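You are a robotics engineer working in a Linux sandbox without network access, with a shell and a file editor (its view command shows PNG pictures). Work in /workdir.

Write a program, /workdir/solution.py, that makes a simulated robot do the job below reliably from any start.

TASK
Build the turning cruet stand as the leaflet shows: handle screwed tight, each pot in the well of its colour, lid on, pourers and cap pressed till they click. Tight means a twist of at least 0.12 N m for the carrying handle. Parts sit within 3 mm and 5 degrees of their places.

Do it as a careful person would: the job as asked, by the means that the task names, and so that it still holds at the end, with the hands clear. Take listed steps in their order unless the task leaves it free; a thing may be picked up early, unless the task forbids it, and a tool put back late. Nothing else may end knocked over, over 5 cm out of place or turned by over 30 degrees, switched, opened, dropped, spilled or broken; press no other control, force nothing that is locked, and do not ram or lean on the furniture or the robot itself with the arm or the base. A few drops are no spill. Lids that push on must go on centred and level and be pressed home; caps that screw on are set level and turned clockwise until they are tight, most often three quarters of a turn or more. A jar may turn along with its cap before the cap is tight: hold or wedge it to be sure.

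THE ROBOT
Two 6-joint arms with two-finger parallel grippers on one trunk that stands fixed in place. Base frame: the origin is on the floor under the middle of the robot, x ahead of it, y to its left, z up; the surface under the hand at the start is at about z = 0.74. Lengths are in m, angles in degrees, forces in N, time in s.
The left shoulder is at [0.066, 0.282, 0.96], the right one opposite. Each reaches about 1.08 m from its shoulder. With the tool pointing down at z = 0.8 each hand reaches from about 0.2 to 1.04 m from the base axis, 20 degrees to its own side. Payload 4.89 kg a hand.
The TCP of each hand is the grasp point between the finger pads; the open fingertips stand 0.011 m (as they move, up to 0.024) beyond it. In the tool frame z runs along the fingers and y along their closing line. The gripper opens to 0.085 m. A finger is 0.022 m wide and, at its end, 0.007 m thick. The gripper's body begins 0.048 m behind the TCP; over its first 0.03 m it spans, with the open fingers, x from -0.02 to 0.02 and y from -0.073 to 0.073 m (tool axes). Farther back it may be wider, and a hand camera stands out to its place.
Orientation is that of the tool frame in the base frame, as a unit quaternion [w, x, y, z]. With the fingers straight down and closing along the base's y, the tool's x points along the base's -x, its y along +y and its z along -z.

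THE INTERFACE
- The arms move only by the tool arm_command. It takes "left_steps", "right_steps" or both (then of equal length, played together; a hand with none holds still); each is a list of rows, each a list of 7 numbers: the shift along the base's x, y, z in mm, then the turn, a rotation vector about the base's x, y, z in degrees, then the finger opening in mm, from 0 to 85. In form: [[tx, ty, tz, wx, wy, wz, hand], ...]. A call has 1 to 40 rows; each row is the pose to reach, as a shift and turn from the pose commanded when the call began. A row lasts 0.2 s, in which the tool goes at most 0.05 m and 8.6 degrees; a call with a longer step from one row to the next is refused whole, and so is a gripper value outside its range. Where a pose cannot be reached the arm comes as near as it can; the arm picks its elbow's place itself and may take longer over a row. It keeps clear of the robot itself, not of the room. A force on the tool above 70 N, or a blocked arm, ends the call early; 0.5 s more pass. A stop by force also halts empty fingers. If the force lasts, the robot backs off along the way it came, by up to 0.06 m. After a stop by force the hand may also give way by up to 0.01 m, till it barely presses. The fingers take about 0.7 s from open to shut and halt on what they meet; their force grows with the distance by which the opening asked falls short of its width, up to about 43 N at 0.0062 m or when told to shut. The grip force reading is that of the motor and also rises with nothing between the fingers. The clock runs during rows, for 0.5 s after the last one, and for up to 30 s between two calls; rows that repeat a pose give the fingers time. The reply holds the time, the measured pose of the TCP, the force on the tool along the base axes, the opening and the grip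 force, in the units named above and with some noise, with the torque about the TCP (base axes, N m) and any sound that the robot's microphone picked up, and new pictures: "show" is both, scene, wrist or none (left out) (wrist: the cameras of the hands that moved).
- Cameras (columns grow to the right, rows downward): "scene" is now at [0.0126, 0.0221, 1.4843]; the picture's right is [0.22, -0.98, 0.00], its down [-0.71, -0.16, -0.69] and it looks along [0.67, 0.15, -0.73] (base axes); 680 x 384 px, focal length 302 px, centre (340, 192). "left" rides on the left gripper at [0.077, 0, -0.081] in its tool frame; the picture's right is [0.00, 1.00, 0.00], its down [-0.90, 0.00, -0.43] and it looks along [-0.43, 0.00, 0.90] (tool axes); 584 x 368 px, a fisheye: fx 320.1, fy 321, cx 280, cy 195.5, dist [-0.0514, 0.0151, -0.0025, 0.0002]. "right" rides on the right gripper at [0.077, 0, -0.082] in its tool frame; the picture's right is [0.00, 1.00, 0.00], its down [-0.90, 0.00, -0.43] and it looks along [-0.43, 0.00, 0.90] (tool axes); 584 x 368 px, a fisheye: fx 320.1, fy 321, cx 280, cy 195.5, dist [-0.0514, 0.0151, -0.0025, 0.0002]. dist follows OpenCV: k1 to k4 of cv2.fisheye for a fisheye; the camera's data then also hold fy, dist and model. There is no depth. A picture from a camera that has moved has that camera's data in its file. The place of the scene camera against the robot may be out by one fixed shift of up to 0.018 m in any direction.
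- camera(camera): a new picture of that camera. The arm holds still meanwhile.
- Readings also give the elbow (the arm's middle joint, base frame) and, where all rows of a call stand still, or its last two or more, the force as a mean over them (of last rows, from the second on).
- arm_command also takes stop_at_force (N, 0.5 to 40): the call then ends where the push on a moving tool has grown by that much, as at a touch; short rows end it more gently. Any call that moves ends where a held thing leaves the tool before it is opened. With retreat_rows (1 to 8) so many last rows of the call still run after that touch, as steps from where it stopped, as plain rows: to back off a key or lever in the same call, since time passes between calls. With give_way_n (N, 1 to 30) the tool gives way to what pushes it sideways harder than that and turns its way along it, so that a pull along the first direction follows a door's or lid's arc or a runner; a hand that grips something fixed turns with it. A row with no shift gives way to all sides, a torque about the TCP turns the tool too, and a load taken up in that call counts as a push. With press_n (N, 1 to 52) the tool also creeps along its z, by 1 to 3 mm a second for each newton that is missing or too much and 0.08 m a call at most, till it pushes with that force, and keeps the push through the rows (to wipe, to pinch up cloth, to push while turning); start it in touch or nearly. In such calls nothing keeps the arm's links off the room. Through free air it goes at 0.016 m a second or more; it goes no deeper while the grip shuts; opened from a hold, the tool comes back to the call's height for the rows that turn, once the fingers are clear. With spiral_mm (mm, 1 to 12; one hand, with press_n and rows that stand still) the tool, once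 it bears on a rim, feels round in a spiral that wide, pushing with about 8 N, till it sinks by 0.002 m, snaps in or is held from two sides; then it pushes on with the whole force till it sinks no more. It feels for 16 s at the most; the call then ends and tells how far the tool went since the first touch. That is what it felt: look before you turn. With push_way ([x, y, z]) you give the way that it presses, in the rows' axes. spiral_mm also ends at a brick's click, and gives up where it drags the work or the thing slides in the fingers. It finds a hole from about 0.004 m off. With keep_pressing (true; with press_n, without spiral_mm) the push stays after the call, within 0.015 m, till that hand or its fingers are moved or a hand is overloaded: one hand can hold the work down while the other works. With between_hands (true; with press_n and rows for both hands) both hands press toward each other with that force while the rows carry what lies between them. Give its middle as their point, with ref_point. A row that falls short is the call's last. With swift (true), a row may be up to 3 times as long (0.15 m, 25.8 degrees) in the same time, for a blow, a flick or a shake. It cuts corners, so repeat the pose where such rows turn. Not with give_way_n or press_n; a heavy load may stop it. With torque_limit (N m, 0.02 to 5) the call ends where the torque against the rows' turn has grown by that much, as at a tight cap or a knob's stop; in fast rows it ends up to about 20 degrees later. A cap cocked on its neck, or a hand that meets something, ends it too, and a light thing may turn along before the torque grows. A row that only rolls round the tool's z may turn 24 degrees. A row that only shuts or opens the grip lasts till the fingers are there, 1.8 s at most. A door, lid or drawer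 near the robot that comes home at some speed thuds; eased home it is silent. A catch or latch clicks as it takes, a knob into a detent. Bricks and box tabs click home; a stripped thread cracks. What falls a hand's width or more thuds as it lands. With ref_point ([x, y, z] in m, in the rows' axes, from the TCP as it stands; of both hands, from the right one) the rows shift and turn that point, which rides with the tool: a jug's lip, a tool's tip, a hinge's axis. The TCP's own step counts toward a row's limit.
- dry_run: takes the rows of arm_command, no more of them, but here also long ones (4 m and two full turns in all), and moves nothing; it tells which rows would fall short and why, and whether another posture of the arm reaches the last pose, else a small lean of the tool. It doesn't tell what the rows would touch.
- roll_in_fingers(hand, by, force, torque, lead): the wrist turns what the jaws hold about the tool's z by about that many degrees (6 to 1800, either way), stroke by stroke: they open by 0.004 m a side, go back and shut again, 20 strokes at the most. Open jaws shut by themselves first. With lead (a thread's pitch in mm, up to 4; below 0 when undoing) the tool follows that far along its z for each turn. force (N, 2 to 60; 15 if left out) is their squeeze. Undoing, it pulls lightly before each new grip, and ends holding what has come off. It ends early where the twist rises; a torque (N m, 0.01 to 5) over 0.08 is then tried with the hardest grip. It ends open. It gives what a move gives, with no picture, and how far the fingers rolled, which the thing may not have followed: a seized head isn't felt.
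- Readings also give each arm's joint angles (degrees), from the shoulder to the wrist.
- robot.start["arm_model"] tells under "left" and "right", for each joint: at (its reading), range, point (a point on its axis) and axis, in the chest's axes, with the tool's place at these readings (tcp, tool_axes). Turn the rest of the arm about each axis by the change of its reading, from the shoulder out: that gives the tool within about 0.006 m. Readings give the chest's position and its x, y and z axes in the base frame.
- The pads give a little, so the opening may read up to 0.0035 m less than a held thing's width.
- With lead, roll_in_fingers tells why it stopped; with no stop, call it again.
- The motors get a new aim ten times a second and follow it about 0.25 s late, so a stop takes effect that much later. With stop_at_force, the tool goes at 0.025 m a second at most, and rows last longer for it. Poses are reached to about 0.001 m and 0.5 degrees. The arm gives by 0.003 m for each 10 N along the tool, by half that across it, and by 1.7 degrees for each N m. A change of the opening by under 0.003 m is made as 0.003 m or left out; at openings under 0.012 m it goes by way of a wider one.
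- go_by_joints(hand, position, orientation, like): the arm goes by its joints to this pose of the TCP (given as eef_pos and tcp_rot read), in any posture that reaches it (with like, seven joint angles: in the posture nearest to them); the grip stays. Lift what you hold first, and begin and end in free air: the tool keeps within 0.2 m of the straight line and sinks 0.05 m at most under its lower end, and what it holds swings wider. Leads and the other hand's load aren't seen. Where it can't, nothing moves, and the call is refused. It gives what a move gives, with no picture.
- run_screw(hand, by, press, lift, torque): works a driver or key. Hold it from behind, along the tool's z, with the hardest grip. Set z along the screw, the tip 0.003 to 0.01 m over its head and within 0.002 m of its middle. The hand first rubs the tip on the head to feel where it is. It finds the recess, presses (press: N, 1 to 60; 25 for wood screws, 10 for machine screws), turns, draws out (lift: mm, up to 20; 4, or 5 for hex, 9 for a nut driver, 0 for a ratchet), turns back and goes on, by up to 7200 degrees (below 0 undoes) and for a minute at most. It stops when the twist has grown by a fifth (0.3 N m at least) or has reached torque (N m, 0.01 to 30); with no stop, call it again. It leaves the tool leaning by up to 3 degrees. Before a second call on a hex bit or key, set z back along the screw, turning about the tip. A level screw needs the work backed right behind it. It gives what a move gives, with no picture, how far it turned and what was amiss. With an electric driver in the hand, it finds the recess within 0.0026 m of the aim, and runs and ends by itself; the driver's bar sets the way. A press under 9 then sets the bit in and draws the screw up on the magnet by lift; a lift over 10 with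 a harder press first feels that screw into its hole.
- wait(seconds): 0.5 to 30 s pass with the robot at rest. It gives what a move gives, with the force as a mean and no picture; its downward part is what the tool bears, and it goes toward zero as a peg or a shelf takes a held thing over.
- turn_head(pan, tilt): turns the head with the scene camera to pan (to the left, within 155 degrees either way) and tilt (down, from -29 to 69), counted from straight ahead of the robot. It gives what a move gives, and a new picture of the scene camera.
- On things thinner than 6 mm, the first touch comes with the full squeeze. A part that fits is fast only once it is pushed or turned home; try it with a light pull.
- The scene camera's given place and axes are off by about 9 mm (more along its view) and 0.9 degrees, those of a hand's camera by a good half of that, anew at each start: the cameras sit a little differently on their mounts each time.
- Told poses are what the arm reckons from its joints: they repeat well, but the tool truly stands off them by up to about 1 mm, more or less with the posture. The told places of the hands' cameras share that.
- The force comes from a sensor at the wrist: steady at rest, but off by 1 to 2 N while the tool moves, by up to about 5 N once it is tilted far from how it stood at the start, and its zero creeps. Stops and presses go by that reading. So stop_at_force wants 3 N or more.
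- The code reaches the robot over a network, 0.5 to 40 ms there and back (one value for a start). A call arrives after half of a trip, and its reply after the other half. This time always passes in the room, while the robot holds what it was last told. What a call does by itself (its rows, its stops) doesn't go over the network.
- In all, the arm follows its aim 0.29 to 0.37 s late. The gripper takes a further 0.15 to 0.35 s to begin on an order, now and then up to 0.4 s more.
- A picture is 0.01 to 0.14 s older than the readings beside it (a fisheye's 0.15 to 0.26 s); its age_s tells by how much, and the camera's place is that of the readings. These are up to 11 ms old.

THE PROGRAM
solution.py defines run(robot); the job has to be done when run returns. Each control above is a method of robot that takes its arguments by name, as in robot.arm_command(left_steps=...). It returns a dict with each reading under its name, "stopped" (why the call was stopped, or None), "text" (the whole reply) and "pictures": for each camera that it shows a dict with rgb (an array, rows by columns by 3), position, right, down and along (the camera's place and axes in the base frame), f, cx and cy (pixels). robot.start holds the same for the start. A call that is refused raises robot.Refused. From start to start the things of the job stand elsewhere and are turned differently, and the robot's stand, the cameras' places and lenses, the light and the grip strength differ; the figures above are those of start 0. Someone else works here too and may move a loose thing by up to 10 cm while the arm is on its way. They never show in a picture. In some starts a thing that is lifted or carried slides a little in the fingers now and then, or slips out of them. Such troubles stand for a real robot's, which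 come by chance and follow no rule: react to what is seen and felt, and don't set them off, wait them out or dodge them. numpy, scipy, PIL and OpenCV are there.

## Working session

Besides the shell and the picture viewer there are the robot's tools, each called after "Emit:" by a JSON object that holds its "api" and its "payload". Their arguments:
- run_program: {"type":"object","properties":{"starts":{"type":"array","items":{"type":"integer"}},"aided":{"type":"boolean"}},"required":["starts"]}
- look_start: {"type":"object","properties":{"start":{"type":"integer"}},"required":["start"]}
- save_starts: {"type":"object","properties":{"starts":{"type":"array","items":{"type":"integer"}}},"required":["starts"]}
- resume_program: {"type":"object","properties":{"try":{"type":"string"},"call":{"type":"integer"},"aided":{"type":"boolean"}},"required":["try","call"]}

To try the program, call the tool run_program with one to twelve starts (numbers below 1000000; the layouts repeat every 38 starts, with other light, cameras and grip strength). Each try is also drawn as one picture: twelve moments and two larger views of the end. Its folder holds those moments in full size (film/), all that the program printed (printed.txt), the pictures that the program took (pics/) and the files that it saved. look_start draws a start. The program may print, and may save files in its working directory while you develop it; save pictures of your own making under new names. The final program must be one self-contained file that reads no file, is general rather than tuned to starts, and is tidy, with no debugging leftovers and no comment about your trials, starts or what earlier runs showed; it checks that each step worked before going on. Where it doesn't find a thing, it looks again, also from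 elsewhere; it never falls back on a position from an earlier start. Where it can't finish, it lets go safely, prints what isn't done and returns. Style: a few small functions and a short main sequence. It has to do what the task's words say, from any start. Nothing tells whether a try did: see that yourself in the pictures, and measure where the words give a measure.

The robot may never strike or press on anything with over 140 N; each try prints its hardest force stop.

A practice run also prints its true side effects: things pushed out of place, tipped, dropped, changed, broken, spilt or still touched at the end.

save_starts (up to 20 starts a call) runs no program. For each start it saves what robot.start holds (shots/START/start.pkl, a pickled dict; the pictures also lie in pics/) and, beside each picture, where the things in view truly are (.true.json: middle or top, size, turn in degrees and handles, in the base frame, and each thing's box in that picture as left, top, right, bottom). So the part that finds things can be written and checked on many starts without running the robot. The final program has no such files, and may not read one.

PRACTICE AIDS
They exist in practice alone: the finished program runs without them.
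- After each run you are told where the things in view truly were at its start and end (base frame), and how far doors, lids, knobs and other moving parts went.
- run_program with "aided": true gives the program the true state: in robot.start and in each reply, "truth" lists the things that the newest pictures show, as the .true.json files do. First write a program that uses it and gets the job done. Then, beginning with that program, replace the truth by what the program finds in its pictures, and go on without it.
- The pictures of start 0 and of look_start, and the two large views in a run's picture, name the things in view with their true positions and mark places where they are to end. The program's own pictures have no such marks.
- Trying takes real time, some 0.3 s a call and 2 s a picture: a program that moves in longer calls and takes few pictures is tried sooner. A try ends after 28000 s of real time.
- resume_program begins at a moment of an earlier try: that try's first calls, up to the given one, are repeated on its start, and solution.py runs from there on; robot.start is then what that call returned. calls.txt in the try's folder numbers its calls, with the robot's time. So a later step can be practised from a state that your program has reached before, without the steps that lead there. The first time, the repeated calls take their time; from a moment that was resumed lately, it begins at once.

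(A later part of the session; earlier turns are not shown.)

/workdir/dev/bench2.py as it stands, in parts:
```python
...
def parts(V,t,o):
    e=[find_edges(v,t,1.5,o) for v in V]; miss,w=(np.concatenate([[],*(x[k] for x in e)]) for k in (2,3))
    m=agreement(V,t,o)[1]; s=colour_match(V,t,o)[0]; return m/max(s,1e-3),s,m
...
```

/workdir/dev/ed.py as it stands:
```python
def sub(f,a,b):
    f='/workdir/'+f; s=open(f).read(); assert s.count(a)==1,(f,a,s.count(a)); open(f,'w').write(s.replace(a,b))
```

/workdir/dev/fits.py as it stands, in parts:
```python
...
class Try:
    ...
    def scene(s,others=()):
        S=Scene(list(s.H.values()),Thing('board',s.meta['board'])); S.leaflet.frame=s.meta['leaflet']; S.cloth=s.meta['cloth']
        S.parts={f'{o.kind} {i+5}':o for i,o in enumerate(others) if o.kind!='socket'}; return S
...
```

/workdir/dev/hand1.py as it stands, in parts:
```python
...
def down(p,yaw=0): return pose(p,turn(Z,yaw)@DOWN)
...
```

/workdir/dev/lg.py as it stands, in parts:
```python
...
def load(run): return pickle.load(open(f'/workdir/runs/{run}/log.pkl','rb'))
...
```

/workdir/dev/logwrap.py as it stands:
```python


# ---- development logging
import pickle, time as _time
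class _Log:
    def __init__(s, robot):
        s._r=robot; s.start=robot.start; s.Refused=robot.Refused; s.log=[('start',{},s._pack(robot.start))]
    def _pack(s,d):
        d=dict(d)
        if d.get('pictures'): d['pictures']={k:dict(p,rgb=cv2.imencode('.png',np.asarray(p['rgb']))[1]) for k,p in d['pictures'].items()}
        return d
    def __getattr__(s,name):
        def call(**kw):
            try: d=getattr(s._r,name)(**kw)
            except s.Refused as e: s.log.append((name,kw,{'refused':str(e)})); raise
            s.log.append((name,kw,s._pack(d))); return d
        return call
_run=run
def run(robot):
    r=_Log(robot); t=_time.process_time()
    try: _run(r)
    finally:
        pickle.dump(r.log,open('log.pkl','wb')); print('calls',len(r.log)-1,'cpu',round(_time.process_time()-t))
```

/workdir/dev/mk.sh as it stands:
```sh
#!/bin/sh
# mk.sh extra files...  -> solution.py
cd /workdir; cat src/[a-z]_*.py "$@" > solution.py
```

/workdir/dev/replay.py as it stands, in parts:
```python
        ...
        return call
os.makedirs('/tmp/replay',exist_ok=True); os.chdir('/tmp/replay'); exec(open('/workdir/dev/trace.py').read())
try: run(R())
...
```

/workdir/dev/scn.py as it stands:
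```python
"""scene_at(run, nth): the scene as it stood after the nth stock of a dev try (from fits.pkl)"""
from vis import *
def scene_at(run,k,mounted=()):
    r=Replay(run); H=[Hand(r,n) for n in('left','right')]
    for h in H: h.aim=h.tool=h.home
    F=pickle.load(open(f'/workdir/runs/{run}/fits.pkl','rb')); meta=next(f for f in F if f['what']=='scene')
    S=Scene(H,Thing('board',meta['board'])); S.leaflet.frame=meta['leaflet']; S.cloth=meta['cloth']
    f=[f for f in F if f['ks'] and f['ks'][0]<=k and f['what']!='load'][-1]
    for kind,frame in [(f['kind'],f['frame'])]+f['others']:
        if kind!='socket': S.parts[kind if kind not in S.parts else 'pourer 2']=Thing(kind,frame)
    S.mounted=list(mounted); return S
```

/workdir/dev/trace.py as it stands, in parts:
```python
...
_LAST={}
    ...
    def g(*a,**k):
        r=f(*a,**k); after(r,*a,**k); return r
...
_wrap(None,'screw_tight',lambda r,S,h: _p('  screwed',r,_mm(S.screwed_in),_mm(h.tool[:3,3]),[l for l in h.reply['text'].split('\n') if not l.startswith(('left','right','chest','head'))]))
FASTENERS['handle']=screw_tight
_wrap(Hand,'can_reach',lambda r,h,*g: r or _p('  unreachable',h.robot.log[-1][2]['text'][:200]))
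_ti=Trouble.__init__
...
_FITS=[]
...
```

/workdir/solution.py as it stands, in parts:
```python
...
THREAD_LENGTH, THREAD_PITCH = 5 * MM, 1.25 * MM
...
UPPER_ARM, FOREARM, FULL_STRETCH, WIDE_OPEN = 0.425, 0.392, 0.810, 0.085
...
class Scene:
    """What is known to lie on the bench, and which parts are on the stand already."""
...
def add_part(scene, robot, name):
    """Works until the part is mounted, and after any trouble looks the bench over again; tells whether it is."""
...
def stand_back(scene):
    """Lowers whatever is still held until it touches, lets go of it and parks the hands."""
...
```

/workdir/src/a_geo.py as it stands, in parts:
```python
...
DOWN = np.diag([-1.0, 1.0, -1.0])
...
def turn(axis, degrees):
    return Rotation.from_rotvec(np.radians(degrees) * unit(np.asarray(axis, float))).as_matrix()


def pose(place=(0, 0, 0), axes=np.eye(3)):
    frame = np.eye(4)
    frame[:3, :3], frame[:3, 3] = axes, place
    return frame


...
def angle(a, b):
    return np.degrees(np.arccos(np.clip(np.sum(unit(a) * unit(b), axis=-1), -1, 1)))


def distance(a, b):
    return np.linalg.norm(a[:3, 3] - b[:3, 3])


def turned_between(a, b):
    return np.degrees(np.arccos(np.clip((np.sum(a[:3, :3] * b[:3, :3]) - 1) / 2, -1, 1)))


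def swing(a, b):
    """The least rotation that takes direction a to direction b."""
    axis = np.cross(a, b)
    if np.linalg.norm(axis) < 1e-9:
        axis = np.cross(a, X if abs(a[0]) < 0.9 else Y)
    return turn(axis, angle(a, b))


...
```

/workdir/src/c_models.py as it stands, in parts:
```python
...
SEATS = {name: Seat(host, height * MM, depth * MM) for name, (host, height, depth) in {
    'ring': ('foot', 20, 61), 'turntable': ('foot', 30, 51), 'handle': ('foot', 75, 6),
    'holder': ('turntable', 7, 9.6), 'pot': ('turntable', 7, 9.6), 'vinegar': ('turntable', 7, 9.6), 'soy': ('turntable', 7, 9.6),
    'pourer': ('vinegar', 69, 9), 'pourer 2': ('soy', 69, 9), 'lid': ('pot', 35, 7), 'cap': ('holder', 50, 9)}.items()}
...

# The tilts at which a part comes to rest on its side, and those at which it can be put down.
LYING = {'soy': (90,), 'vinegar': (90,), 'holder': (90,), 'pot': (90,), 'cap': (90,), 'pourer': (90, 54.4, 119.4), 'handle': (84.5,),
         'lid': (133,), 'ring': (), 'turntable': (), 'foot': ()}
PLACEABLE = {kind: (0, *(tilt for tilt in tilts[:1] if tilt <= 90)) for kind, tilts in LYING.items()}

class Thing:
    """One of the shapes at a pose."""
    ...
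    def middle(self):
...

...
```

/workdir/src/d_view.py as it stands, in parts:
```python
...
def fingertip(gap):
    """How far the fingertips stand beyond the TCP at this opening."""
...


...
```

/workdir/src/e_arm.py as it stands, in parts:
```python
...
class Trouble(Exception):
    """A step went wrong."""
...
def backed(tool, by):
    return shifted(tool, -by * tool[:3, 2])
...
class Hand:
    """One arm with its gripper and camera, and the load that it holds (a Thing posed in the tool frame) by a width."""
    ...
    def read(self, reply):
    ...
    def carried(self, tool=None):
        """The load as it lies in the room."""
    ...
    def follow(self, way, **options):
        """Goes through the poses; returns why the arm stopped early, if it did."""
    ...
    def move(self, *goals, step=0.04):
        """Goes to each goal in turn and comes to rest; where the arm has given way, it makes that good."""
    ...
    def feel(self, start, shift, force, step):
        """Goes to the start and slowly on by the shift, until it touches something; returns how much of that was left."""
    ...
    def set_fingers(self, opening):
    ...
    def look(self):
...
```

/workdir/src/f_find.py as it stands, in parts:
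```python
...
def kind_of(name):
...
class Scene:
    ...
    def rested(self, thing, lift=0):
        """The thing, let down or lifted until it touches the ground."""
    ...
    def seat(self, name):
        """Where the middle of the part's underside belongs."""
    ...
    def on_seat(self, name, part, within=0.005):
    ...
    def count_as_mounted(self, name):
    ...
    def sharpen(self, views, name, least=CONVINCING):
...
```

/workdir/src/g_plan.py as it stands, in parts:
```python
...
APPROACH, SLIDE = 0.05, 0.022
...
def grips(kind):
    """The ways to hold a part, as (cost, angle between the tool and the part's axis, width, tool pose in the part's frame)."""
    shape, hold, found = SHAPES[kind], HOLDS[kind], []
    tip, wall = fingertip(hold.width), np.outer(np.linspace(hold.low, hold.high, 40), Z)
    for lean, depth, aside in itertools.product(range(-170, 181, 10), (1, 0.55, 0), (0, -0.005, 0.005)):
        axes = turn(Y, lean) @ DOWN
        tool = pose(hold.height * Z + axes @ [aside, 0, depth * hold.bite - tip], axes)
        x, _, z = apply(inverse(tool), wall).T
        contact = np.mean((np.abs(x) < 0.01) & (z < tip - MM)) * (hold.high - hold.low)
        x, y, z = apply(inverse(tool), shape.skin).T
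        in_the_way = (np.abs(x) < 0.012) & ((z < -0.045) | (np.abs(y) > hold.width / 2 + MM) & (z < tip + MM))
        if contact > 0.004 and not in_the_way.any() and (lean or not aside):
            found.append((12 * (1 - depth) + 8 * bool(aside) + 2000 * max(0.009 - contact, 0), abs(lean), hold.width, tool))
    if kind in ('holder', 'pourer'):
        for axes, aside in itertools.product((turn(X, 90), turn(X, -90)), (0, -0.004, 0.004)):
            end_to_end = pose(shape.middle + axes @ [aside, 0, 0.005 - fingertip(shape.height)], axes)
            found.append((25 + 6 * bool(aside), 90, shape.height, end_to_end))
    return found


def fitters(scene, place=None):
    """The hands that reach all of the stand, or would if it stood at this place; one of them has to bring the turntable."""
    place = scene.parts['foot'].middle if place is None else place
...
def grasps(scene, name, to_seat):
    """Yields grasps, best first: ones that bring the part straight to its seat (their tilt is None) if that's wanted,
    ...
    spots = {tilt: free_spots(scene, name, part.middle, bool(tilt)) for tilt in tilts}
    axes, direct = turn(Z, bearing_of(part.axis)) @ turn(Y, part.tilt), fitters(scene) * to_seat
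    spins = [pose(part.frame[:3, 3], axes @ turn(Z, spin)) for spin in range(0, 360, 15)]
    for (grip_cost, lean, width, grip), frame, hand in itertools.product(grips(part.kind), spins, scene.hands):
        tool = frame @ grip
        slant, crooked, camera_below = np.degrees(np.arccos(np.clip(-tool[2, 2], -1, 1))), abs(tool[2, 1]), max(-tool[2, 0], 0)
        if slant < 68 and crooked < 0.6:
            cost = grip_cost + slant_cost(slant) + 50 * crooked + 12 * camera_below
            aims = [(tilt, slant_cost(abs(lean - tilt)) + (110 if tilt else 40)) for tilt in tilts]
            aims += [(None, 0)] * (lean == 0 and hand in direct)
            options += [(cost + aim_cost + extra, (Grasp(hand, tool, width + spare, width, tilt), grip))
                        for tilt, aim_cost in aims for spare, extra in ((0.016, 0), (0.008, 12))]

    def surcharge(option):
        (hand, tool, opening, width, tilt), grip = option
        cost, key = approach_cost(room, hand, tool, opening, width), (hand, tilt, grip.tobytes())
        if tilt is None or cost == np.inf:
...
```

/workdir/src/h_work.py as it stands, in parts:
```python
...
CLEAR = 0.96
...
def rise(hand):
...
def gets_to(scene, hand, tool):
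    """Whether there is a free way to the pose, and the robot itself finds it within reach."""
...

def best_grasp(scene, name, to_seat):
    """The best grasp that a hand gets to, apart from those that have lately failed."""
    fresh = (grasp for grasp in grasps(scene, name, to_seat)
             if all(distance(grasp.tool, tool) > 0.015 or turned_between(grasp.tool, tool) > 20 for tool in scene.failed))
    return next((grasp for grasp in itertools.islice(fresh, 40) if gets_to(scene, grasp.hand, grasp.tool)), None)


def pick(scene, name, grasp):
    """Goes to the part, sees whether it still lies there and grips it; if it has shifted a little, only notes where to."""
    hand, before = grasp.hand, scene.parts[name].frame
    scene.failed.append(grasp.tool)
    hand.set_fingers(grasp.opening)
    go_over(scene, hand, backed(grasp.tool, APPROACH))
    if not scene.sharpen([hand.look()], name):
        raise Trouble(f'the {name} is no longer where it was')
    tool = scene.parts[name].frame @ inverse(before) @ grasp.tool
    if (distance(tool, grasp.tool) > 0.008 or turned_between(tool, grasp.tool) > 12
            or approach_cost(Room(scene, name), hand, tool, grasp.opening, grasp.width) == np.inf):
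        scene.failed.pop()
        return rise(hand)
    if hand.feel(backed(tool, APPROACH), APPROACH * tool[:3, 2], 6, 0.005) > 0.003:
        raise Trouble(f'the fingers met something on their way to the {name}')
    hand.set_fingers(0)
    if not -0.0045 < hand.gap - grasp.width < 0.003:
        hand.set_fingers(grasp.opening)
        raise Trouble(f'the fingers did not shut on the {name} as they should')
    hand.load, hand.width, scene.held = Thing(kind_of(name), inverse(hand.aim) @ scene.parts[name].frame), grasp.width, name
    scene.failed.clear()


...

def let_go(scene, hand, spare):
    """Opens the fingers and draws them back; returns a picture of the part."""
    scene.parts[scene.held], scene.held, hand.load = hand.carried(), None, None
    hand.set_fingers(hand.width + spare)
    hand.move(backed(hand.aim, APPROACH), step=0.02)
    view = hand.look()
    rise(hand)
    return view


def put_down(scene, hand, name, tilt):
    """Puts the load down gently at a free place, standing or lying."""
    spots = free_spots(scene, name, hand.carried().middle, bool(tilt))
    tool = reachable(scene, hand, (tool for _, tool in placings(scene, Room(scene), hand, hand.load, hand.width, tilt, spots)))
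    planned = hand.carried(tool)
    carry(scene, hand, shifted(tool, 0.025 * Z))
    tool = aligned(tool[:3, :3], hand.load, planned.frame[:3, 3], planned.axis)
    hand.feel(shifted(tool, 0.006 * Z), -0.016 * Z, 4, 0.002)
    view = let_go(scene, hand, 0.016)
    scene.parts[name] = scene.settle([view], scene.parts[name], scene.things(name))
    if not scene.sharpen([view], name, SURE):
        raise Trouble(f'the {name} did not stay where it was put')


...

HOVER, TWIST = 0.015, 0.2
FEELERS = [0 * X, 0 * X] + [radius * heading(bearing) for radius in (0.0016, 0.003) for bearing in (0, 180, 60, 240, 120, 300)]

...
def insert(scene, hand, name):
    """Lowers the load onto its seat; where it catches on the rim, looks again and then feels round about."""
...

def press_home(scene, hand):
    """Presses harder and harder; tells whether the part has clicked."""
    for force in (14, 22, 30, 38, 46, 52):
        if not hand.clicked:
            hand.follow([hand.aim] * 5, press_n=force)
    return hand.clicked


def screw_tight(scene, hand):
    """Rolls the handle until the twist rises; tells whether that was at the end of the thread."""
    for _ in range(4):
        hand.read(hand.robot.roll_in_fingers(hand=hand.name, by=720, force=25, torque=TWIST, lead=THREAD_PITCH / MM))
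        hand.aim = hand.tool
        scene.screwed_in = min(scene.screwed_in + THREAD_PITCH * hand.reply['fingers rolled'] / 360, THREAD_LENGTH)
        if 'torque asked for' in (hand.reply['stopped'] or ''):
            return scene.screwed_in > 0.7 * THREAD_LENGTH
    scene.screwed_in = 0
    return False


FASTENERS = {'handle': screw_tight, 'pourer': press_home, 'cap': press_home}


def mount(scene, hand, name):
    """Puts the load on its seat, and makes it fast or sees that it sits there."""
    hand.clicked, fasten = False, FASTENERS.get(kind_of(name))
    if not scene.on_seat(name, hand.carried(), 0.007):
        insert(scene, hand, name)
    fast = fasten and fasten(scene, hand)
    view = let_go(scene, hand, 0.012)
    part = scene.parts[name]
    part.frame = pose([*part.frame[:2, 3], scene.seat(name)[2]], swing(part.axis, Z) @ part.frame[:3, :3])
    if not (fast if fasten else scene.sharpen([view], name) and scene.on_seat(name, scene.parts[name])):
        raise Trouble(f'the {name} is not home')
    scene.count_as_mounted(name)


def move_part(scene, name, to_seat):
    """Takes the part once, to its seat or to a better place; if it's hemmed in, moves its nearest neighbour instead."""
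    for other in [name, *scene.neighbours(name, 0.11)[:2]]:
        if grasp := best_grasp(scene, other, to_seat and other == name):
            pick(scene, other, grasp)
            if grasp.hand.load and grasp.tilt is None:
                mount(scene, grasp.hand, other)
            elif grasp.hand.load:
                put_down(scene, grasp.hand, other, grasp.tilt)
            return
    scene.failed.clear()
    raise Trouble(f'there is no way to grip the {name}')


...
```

```bash
cd /workdir/dev; python - <<'E'
from ed import sub
sub('src/c_models.py',"""# The tilts at which a part comes to rest on its side, and those at which it can be put down.
""","""# The tilts at which a part comes to rest on its side, and those at which it can be put down; from its slant the lid rights itself.
""")
sub('src/c_models.py',"PLACEABLE = {kind: (0, *(tilt for tilt in tilts[:1] if tilt <= 90)) for kind, tilts in LYING.items()}",
 "PLACEABLE = dict({kind: (0, *tilts[:1]) for kind, tilts in LYING.items()}, lid=(0, 50))")
sub('src/g_plan.py',"""            found.append((25 + 6 * bool(aside), 90, shape.height, end_to_end))
""","""            found.append((25 + 6 * bool(aside), 90, shape.height, end_to_end))
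    if kind == 'lid':
        for lean in (-100, -90, -80, -70, 70, 80, 90, 100):
            across_the_rim = backed(pose(0.0095 * Z, turn(Y, lean) @ DOWN), fingertip(2 * shape.radius) - 0.007)
            found.append((25, abs(lean), 2 * shape.radius, across_the_rim))
""")
s=open('/workdir/src/h_work.py').read()
a=s[s.index('def best_grasp('):s.index('def pick(')]
sub('src/h_work.py',a,'''def alike(a, b):
    return a.hand is b.hand and distance(a.tool, b.tool) < 0.015 and turned_between(a.tool, b.tool) < 20


def best_grasp(scene, name, to_seat):
    """The best grasp that a hand gets to, apart from those that have lately failed; None if there is none."""
    no_good = list(scene.failed)
    for grasp in grasps(scene, name, to_seat):
        if not any(alike(grasp, other) for other in no_good):
            if gets_to(scene, grasp.hand, grasp.tool):
                return grasp
            no_good.append(grasp)


''')
sub('src/h_work.py',"scene.failed.append(grasp.tool)","scene.failed.append(grasp)")
a=s[s.index('def let_go('):s.index('def put_down(')]
sub('src/h_work.py',a,'''def let_go(scene, hand, spare):
    scene.parts[scene.held], scene.held, hand.load = hand.carried(), None, None
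    hand.set_fingers(hand.width + spare)


def draw_back(hand):
    """Takes the open fingers off a part and lifts the hand; returns a picture of the part."""
    hand.move(backed(hand.aim, APPROACH), step=0.02)
    view = hand.look()
    rise(hand)
    return view


''')
sub('src/h_work.py',"    view = let_go(scene, hand, 0.016)\n","    let_go(scene, hand, 0.016)\n    view = draw_back(hand)\n")
a=s[s.index('def press_home('):s.index('def screw_tight(')]
sub('src/h_work.py',a,'''def press_home(hand, part):
    """Presses on the part's top with the fingertips, harder and harder; tells whether it has clicked."""
    above = pose([*part.middle[:2], hand.aim[2, 3] + 0.02], swing(hand.aim[:3, 2], -Z) @ hand.aim[:3, :3])
    hand.move(above, step=0.01)
    hand.set_fingers(ROUND_THE_SPOUT)
    hand.feel(above, -0.025 * Z, 4, 0.003)
    for force in (14, 22, 30, 38, 46, 52):
        if not hand.clicked:
            hand.follow([hand.aim] * 5, press_n=force)
    return hand.clicked


''')
sub('src/h_work.py',"HOVER, TWIST = 0.015, 0.2\n","HOVER, TWIST, ROUND_THE_SPOUT = 0.015, 0.2, 0.013\nFASTENERS = ('handle', 'pourer', 'cap')\n")
a=s[s.index("FASTENERS = {'handle'"):s.index('def move_part(')]
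sub('src/h_work.py',a,'''def mount(scene, hand, name):
    """Puts the load on its seat, and makes it fast or sees that it sits there."""
    hand.clicked, kind = False, kind_of(name)
    if not scene.on_seat(name, hand.carried(), 0.007):
        insert(scene, hand, name)
    home = kind == 'handle' and screw_tight(scene, hand)
    let_go(scene, hand, 0.012)
    part = scene.parts[name]
    part.frame = pose([*part.frame[:2, 3], scene.seat(name)[2]], swing(part.axis, Z) @ part.frame[:3, :3])
    if kind in ('pourer', 'cap'):
        home = press_home(hand, part)
    view = draw_back(hand)
    if kind not in FASTENERS:
        home = scene.sharpen([view], name) and scene.on_seat(name, scene.parts[name])
    if not home:
        raise Trouble(f'the {name} is not home')
    scene.count_as_mounted(name)


''')
sub('src/h_work.py',"""            let_go(scene, hand, 0.012)
        elif hand.load:
            put_down(scene, hand, scene.held, PLACEABLE[hand.load.kind][-1 if angle(hand.load.axis, -Z) > 67 else 0])
        elif hand.aim[2, 3] < CLEAR - 0.005:
            hand.move(backed(hand.aim, APPROACH), step=0.02)
            rise(hand)
""","""            let_go(scene, hand, 0.012)
        if hand.load:
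            put_down(scene, hand, scene.held, PLACEABLE[hand.load.kind][-1 if angle(hand.load.axis, -Z) > 67 else 0])
        elif hand.aim[2, 3] < CLEAR - 0.005:
            draw_back(hand)
""")
sub('src/h_work.py',"""            let_go(scene, hand, 0.016)
        rise(hand)
""","""            let_go(scene, hand, 0.016)
            draw_back(hand)
        rise(hand)
""")
sub('dev/trace.py',"FASTENERS['handle']=screw_tight\n","")
E
cat > /tmp/t.py <<'E'
import sys; sys.path.insert(0,'/workdir/dev')
from scn import *
import time
Hand.can_reach=lambda *a: True
for run,k,name,m in (('021_start190',70,'handle',['ring','turntable']),('021_start185',344,'lid',list(SEATS)[:9])):
    S=scene_at(run,k,m); p=S.parts[name]; t=time.time(); g=best_grasp(S,name,True)
    print(name,p.middle,round(p.tilt),g and (g.hand.name,g.tool[:3,3],angle(g.tool[:3,2],-Z).round(),angle(g.tool[:3,2],-p.axis).round(),g.width,g.tilt),round(time.time()-t,1))
# lid on its side at many bearings and places
for P in ([.6,-.2,0],[.85,-.15,0],[.8,.3,0],[.5,.25,0]):
  out=[]
  for b in range(0,360,45):
    S.parts['lid']=p=S.rested(Thing('lid',pose(P,turn(Z,b)@turn(Y,133)))); g=best_grasp(S,'lid',True); out.append(g and f"{g.hand.name[0]}{angle(g.tool[:3,2],-Z):.0f}/{angle(g.tool[:3,2],-p.axis):.0f}")
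  print(P,out,flush=True)
E
timeout 560 python /tmp/t.py
```

```text
handle [0.486 0.422 0.764] 84 ('left', array([0.458, 0.427, 0.781]), np.float64(4.0), np.float64(80.0), np.float64(0.03), 84.5) 5.1
lid [ 0.771 -0.396  0.754] 133 ('right', array([ 0.767, -0.392,  0.768]), np.float64(43.0), np.float64(90.0), np.float64(0.048), 50) 0.9
[0.6, -0.2, 0] ['r53/80', 'r43/90', None, None, None, None, None, None]
[0.85, -0.15, 0] [None, None, 'l33/100', 'r33/100', 'r33/100', 'r33/100', 'r33/100', None]
[0.8, 0.3, 0] [None, None, None, 'l43/90', 'l43/90', 'l43/90', None, None]
[0.5, 0.25, 0] ['l43/90', 'l43/90', 'l33/100', 'l33/100', 'l33/100', 'l43/90', 'l43/90', 'l43/90']
```

```bash
cd /workdir/dev; python - <<'E'
from ed import sub
sub('src/c_models.py',"lid=(0, 50))","lid=(0, 50, 133))")
sub('src/c_models.py',"from its slant the lid rights itself","from 50 the lid rights itself")
sub('src/g_plan.py',"for lean in (-100, -90, -80, -70, 70, 80, 90, 100):","for lean in (*range(-150, -60, 10), *range(70, 160, 10)):")
sub('src/g_plan.py',"(110 if tilt else 40)","(110 if tilt in LYING[part.kind] else 40)")
E
sed -i 's/out.append(g and f"{g.hand.name\[0\]}/out.append(g and f"{g.tilt}{g.hand.name[0]}/' /tmp/t.py; timeout 560 python /tmp/t.py
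```

```text
handle [0.486 0.422 0.764] 84 ('left', array([0.458, 0.427, 0.781]), np.float64(4.0), np.float64(80.0), np.float64(0.03), 84.5) 6.0
lid [ 0.771 -0.396  0.754] 133 ('right', array([ 0.767, -0.392,  0.768]), np.float64(43.0), np.float64(90.0), np.float64(0.048), 50) 1.0
[0.6, -0.2, 0] ['50r53/80', '50r43/90', None, None, None, None, '50r23/110', None]
[0.85, -0.15, 0] ['133r3/130', '133r3/130', '50l33/100', '50r33/100', '50r33/100', '50r33/100', '50r33/100', '50r23/110']
[0.8, 0.3, 0] ['133l3/130', None, None, '50l43/90', '50l43/90', '50l43/90', None, None]
[0.5, 0.25, 0] ['50l43/90', '50l43/90', '50l33/100', '50l33/100', '50l33/100', '50l43/90', '50l43/90', '50l43/90']
```

```bash
cd /workdir/dev; cat > mkresume.py <<'E'
"""mkresume.py RUN CALL NMOUNTED [hook.py]: builds solution.py that goes on from that call (hands empty) with the scene as it was known then"""
from scn import *
import base64,os
run,k,n=sys.argv[1],int(sys.argv[2]),int(sys.argv[3])
S=scene_at(run,k,list(SEATS)[:n]); F=pickle.load(open(f'/workdir/runs/{run}/fits.pkl','rb')); mounts={}
for f in F:
    if f['ks'] and f['ks'][0]<=k: mounts.update(f['mounts'])
if n>=8:
    a,b=S.parts['pourer'],S.parts['pourer 2']
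    if np.linalg.norm(b.middle-S.seat('pourer'))<np.linalg.norm(a.middle-S.seat('pourer')): S.parts['pourer'],S.parts['pourer 2']=b,a
st=dict(board=S.board.frame.tolist(),leaflet=S.leaflet.frame.tolist(),cloth=S.cloth.tolist(),parts={n:p.frame.tolist() for n,p in S.parts.items()},mounted=S.mounted,mounts={n:m.tolist() for n,m in mounts.items()})
open('/tmp/resume_run.py','w').write(f'''
_ST={st!r}
def _hook(scene): pass
def run(robot):
    d=dict(robot.wait(seconds=0.5)); pic=dict(right=X,down=Y,along=Z,position=X); d['pictures']=dict(left=pic,right=pic); robot.start=d
    H=[Hand(robot,n) for n in('left','right')]
    for h in H: h.mount=np.array(_ST['mounts'][h.name]); h.opening=min(h.gap,WIDE_OPEN)
    S=Scene(H,Thing('board',np.array(_ST['board']))); S.leaflet.frame=np.array(_ST['leaflet']); S.cloth=np.array(_ST['cloth']).reshape(-1,3)
    S.parts={{n:Thing(kind_of(n),np.array(f)) for n,f in _ST['parts'].items()}}; S.mounted=_ST['mounted']; S.screwed_in=THREAD_LENGTH*('handle' in S.mounted)
    _LAST['hands']=H; _FITS.append(dict(what='scene',ks=[],board=S.board.frame,leaflet=S.leaflet.frame,cloth=S.cloth))
    to_do=[n for n in SEATS if n not in S.mounted][:_hook(S) or 99]
    while to_do and add_part(S,robot,to_do[0]): to_do.pop(0)
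    stand_back(S); print('left',to_do)
''')
os.system('sh /workdir/dev/mk.sh /tmp/resume_run.py '+' '.join(sys.argv[4:])+' dev/trace.py dev/logwrap.py')
E
timeout 200 python mkresume.py 021_start185 327 9; sed -n 326,330p ../runs/021_start185/calls.txt | cut -c1-100
```

```text
326 889.1 s camera
327 890.4 s arm_command
328 900.2 s arm_command
329 901.0 s arm_command
330 901.1 s camera
```

Emit:
{"api": "resume_program", "payload": {"try": "021_start185", "call": 327, "aided": true}}

```text
start 185: the program ran to its end; ended at 1018 s after 59 calls; force stops 0; side effects: none; picture: runs/022_start185/film.png
truly, at the start (base frame, m): iron foot middle [0.661, -0.006, 0.793], turned -173.0 degrees; bearing ring middle [0.511, -0.053, 0.757], turned -16.0 degrees; bamboo turntable middle [0.677, 0.312, 0.772], turned 179.0 degrees; soy sauce cruet middle [0.675, -0.345, 0.791], turned -115.0 degrees; vinegar cruet middle [0.485, -0.143, 0.791], turned -129.0 degrees; chilli pot middle [0.599, -0.331, 0.773], turned -140.0 degrees; chilli pot lid middle [0.536, 0.036, 0.767], turned -15.0 degrees; toothpick holder middle [0.619, -0.13, 0.781], turned -16.0 degrees; carrying handle middle [0.557, 0.272, 0.765], turned -53.0 degrees; steel pourer middle [0.6, -0.182, 0.764], turned -40.0 degrees; steel pourer middle [0.794, -0.024, 0.764], turned 178.0 degrees; toothpick cap middle [0.572, -0.236, 0.761], turned -106.0 degrees; yellow t-shirt middle [0.616, -0.462, 0.752], its own corners (two of the hem, then the upper outer ends) [[0.491, -0.391, 0.742], [0.504, -0.388, 0.752], [0.592, -0.472, 0.756], [0.597, -0.488, 0.745]], the middle of its top edge [0.518, -0.533, 0.749], 25% lying open; cruet stand leaflet middle [0.919, 0.338, 0.873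], turned -90.0 degrees; blue board middle [0.636, 0.024, 0.753], turned -90.0 degrees
truly, at the end (base frame, m): iron foot middle [0.661, -0.006, 0.793], turned -173.0 degrees; bamboo turntable middle [0.661, -0.006, 0.802], turned 144.0 degrees; soy sauce cruet middle [0.716, 0.003, 0.828], turned 71.0 degrees; vinegar cruet middle [0.652, 0.049, 0.828], turned 134.0 degrees; chilli pot middle [0.606, -0.014, 0.81], turned -124.0 degrees; chilli pot lid middle [0.606, -0.014, 0.839], turned -44.0 degrees; toothpick holder middle [0.669, -0.06, 0.818], turned 64.0 degrees; carrying handle middle [0.661, -0.006, 0.864], turned 128.0 degrees; steel pourer middle [0.652, 0.049, 0.876], turned 95.0 degrees; steel pourer middle [0.716, 0.003, 0.876], turned 96.0 degrees; toothpick cap middle [0.669, -0.06, 0.849], turned 69.0 degrees; yellow t-shirt middle [0.616, -0.462, 0.752], its own corners (two of the hem, then the upper outer ends) [[0.491, -0.391, 0.742], [0.504, -0.388, 0.752], [0.592, -0.472, 0.756], [0.597, -0.488, 0.745]], the middle of its top edge [0.518, -0.533, 0.749], 25% lying open
left []
calls 59 cpu 9
```

```bash
cd /workdir; cut -c1-130 runs/022_start185/trace.txt; cd dev; cat > /tmp/hook.py <<'E'
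def _hook(S): return 0
E
timeout 200 python mkresume.py 021_start184 283 7; sed -n 282,286p ../runs/021_start184/calls.txt | cut -c1-60
```

```text
[3 t900] grasp lid right slant 43 lean 90 open 64.0 w 48.0 tilt 50
  track lid 7 0.59 [771.4, -396.3, 753.6] d 0.5  err[-0.6, -0.3, -0.4]/0
  feel 8 left 0 err [0.3, -0.1, 0.3] F [-0.8, 0.0, -0.4]
  shut gap 46.9 err [0.2, 0.0, 0.3] F [-1.0, 0.2, -0.4]
  feel 13 left 0 err [0.1, 0.1, -0.1] F [0.6, 0.2, -0.5]
  load 14 14 0.30 moved [-0.0, 0.0, -0.0] 0.5  err[0.0, 0.2, -0.5]/-0
  feel 15 left 10.7 err [0.1, 0.3, 0.0] F [1.1, 0.2, 0.0]
  track lid 18 0.47 [619.3, -295.6, 767.0] d 4.5  err[1.3, 0.4, -0.0]/0
[20 t937] grasp lid right slant 0 lean 0 open 32.0 w 16.0 tilt None
  track lid 23 0.91 [618.8, -295.8, 767.0] d 0.5  err[0.8, 0.2, -0.0]/0
  feel 24 left 0 err [0.2, -0.2, 0.1] F [-0.1, -0.5, -0.1]
  shut gap 15.6 err [0.2, -0.2, 0.2] F [0.0, -0.2, -0.1]
  feel 29 left 0 err [-0.3, 0.0, -0.2] F [0.0, -0.4, -0.3]
  load 30 13 0.37 moved [0.0, 0.0, 0.0] 0.0  err[0.3, 0.2, -0.1]/0
  track turntable 30 0.59 [660.8, -6.1, 801.9] d 1.0  err[-0.2, -0.1, -0.1]/0
  feel 31 left 6.8 err [0.4, 0.5, 0.0] F [-0.2, 0.0, 0.4]
  track lid 34 0.85 [605.8, -14.1, 839.2] d 0.4  err[-0.2, -0.1, 0.2]/0
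[37 t970] grasp cap left slant 0 lean 0 open 50.0 w 34.0 tilt None
  track cap 40 1.05 [573.1, -235.7, 761.4] d 0.8  err[1.1, 0.3, 0.4]/0
  feel 41 left 0 err [0.3, 0.8, 0.2] F [0.5, 0.0, 0.9]
  shut gap 33.3 err [0.3, 0.8, 0.3] F [0.5, -0.2, 1.0]
  feel 46 left 0 err [0.3, 0.8, -0.1] F [0.3, 0.2, 0.9]
  load 47 15 0.56 moved [-0.0, 0.2, -0.0] 0.0  err[-0.4, 0.3, 0.5]/0
  track turntable 47 0.66 [660.2, -5.9, 801.9] d 0.6  err[-0.8, 0.1, -0.1]/0
  feel 48 left 8.5 err [0.3, 0.4, 0.0] F [-0.1, -0.4, 1.8]
  feel 52 left 20.1 err [0.3, 0.2, 0.0] F [0.2, 0.0, 1.8]
  call 53 {'press_n': 14} None [] [670.3, -61.3, 882.9] [-0.6, 0.1, 13.6]
  call 54 {'press_n': 22} None ['heard: snap'] [670.0, -61.6, 881.6] [-0.4, -0.4, 21.3]
282 788.1 s dry_run
283 789.6 s arm_command
284 796.1 s arm_command
285 796.1 s camera
286 800.0 s arm_command
```

Emit:
{"api": "resume_program", "payload": {"try": "021_start184", "call": 283, "aided": true}}

```text
start 184: the program ran to its end; ended at 1078 s after 138 calls; force stops 0; side effects: none; picture: runs/023_start184/film.png
truly, at the start (base frame, m): iron foot middle [0.749, 0.046, 0.793], turned 176.0 degrees; bearing ring middle [0.708, -0.084, 0.757], turned 68.0 degrees; bamboo turntable middle [0.805, 0.293, 0.772], turned -90.0 degrees; soy sauce cruet middle [0.717, -0.307, 0.791], turned 18.0 degrees; vinegar cruet middle [0.902, -0.047, 0.791], turned 97.0 degrees; chilli pot middle [0.87, -0.223, 0.773], turned -179.0 degrees; chilli pot lid middle [0.808, -0.291, 0.767], turned 21.0 degrees; toothpick holder middle [0.854, -0.165, 0.781], turned 173.0 degrees; carrying handle middle [0.651, 0.308, 0.765], turned 178.0 degrees; steel pourer middle [0.781, -0.076, 0.764], turned -83.0 degrees; steel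 pourer middle [0.866, -0.345, 0.752], turned -4.0 degrees; toothpick cap middle [0.728, -0.152, 0.761], turned -92.0 degrees; yellow t-shirt middle [0.716, -0.461, 0.752], its own corners (two of the hem, then the upper outer ends) [[0.591, -0.39, 0.742], [0.604, -0.387, 0.752], [0.692, -0.472, 0.756], [0.697, -0.488, 0.745]], the middle of its top edge [0.619, -0.533, 0.749], 25% lying open; blue board middle [0.745, 0.038, 0.753], turned -90.0 degrees
truly, at the end (base frame, m): iron foot middle [0.749, 0.046, 0.793], turned 176.0 degrees; bamboo turntable middle [0.749, 0.046, 0.802], turned -115.0 degrees; soy sauce cruet middle [0.73, 0.098, 0.828], turned -19.0 degrees; vinegar cruet middle [0.697, 0.027, 0.828], turned 123.0 degrees; chilli pot middle [0.769, -0.007, 0.81], turned -21.0 degrees; chilli pot lid middle [0.769, -0.008, 0.839], turned 172.0 degrees; toothpick holder middle [0.802, 0.064, 0.818], turned 53.0 degrees; carrying handle middle [0.749, 0.046, 0.864], turned 140.0 degrees; steel pourer middle [0.697, 0.027, 0.876], turned -120.0 degrees; steel pourer middle [0.73, 0.098, 0.876], turned 175.0 degrees; toothpick cap middle [0.802, 0.064, 0.849], turned 106.0 degrees
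left []
calls 138 cpu 21
```

```bash
cd /workdir; grep -E "call|TROUBLE|tilt None" runs/023_start184/trace.txt | cut -c1-120
```

```text
[2 t791] grasp pourer left slant 0 lean 0 open 41.0 w 25.0 tilt None
  call 18 {'press_n': 14} None [] [696.8, 25.2, 903.2] [-2.3, -1.7, 15.0]
  call 19 {'press_n': 22} None [] [696.4, 24.6, 902.4] [-4.1, -2.0, 21.8]
  call 20 {'press_n': 30} None ['heard: snap'] [696.5, 24.2, 901.5] [-5.5, -1.9, 30.2]
[59 t911] grasp pourer 2 left slant 0 lean 0 open 41.0 w 25.0 tilt None
  call 75 {'press_n': 14} None [] [728.1, 99.4, 903.1] [-1.4, 2.4, 13.8]
  call 76 {'press_n': 22} None [] [728.7, 99.7, 902.5] [-1.9, 4.3, 21.5]
  call 77 {'press_n': 30} None ['heard: snap'] [728.6, 99.7, 901.3] [-2.9, 5.4, 29.4]
[100 t994] grasp lid left slant 0 lean 0 open 32.0 w 16.0 tilt None
[116 t1027] grasp cap left slant 0 lean 0 open 50.0 w 34.0 tilt None
  call 132 {'press_n': 14} None [] [803.1, 64.1, 882.4] [0.6, 0.5, 14.5]
  call 133 {'press_n': 22} None ['heard: snap'] [803.1, 64.1, 880.9] [0.0, 0.8, 21.3]
```

```bash
cd /workdir; sh dev/mk.sh; python -c "import solution"; python -m pyflakes solution.py 2>&1 | head; wc solution.py; cp solution.py dev/tidy_v1.py
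```

```text
python3.13: No module named pyflakes
 1486  9562 76925 solution.py
```

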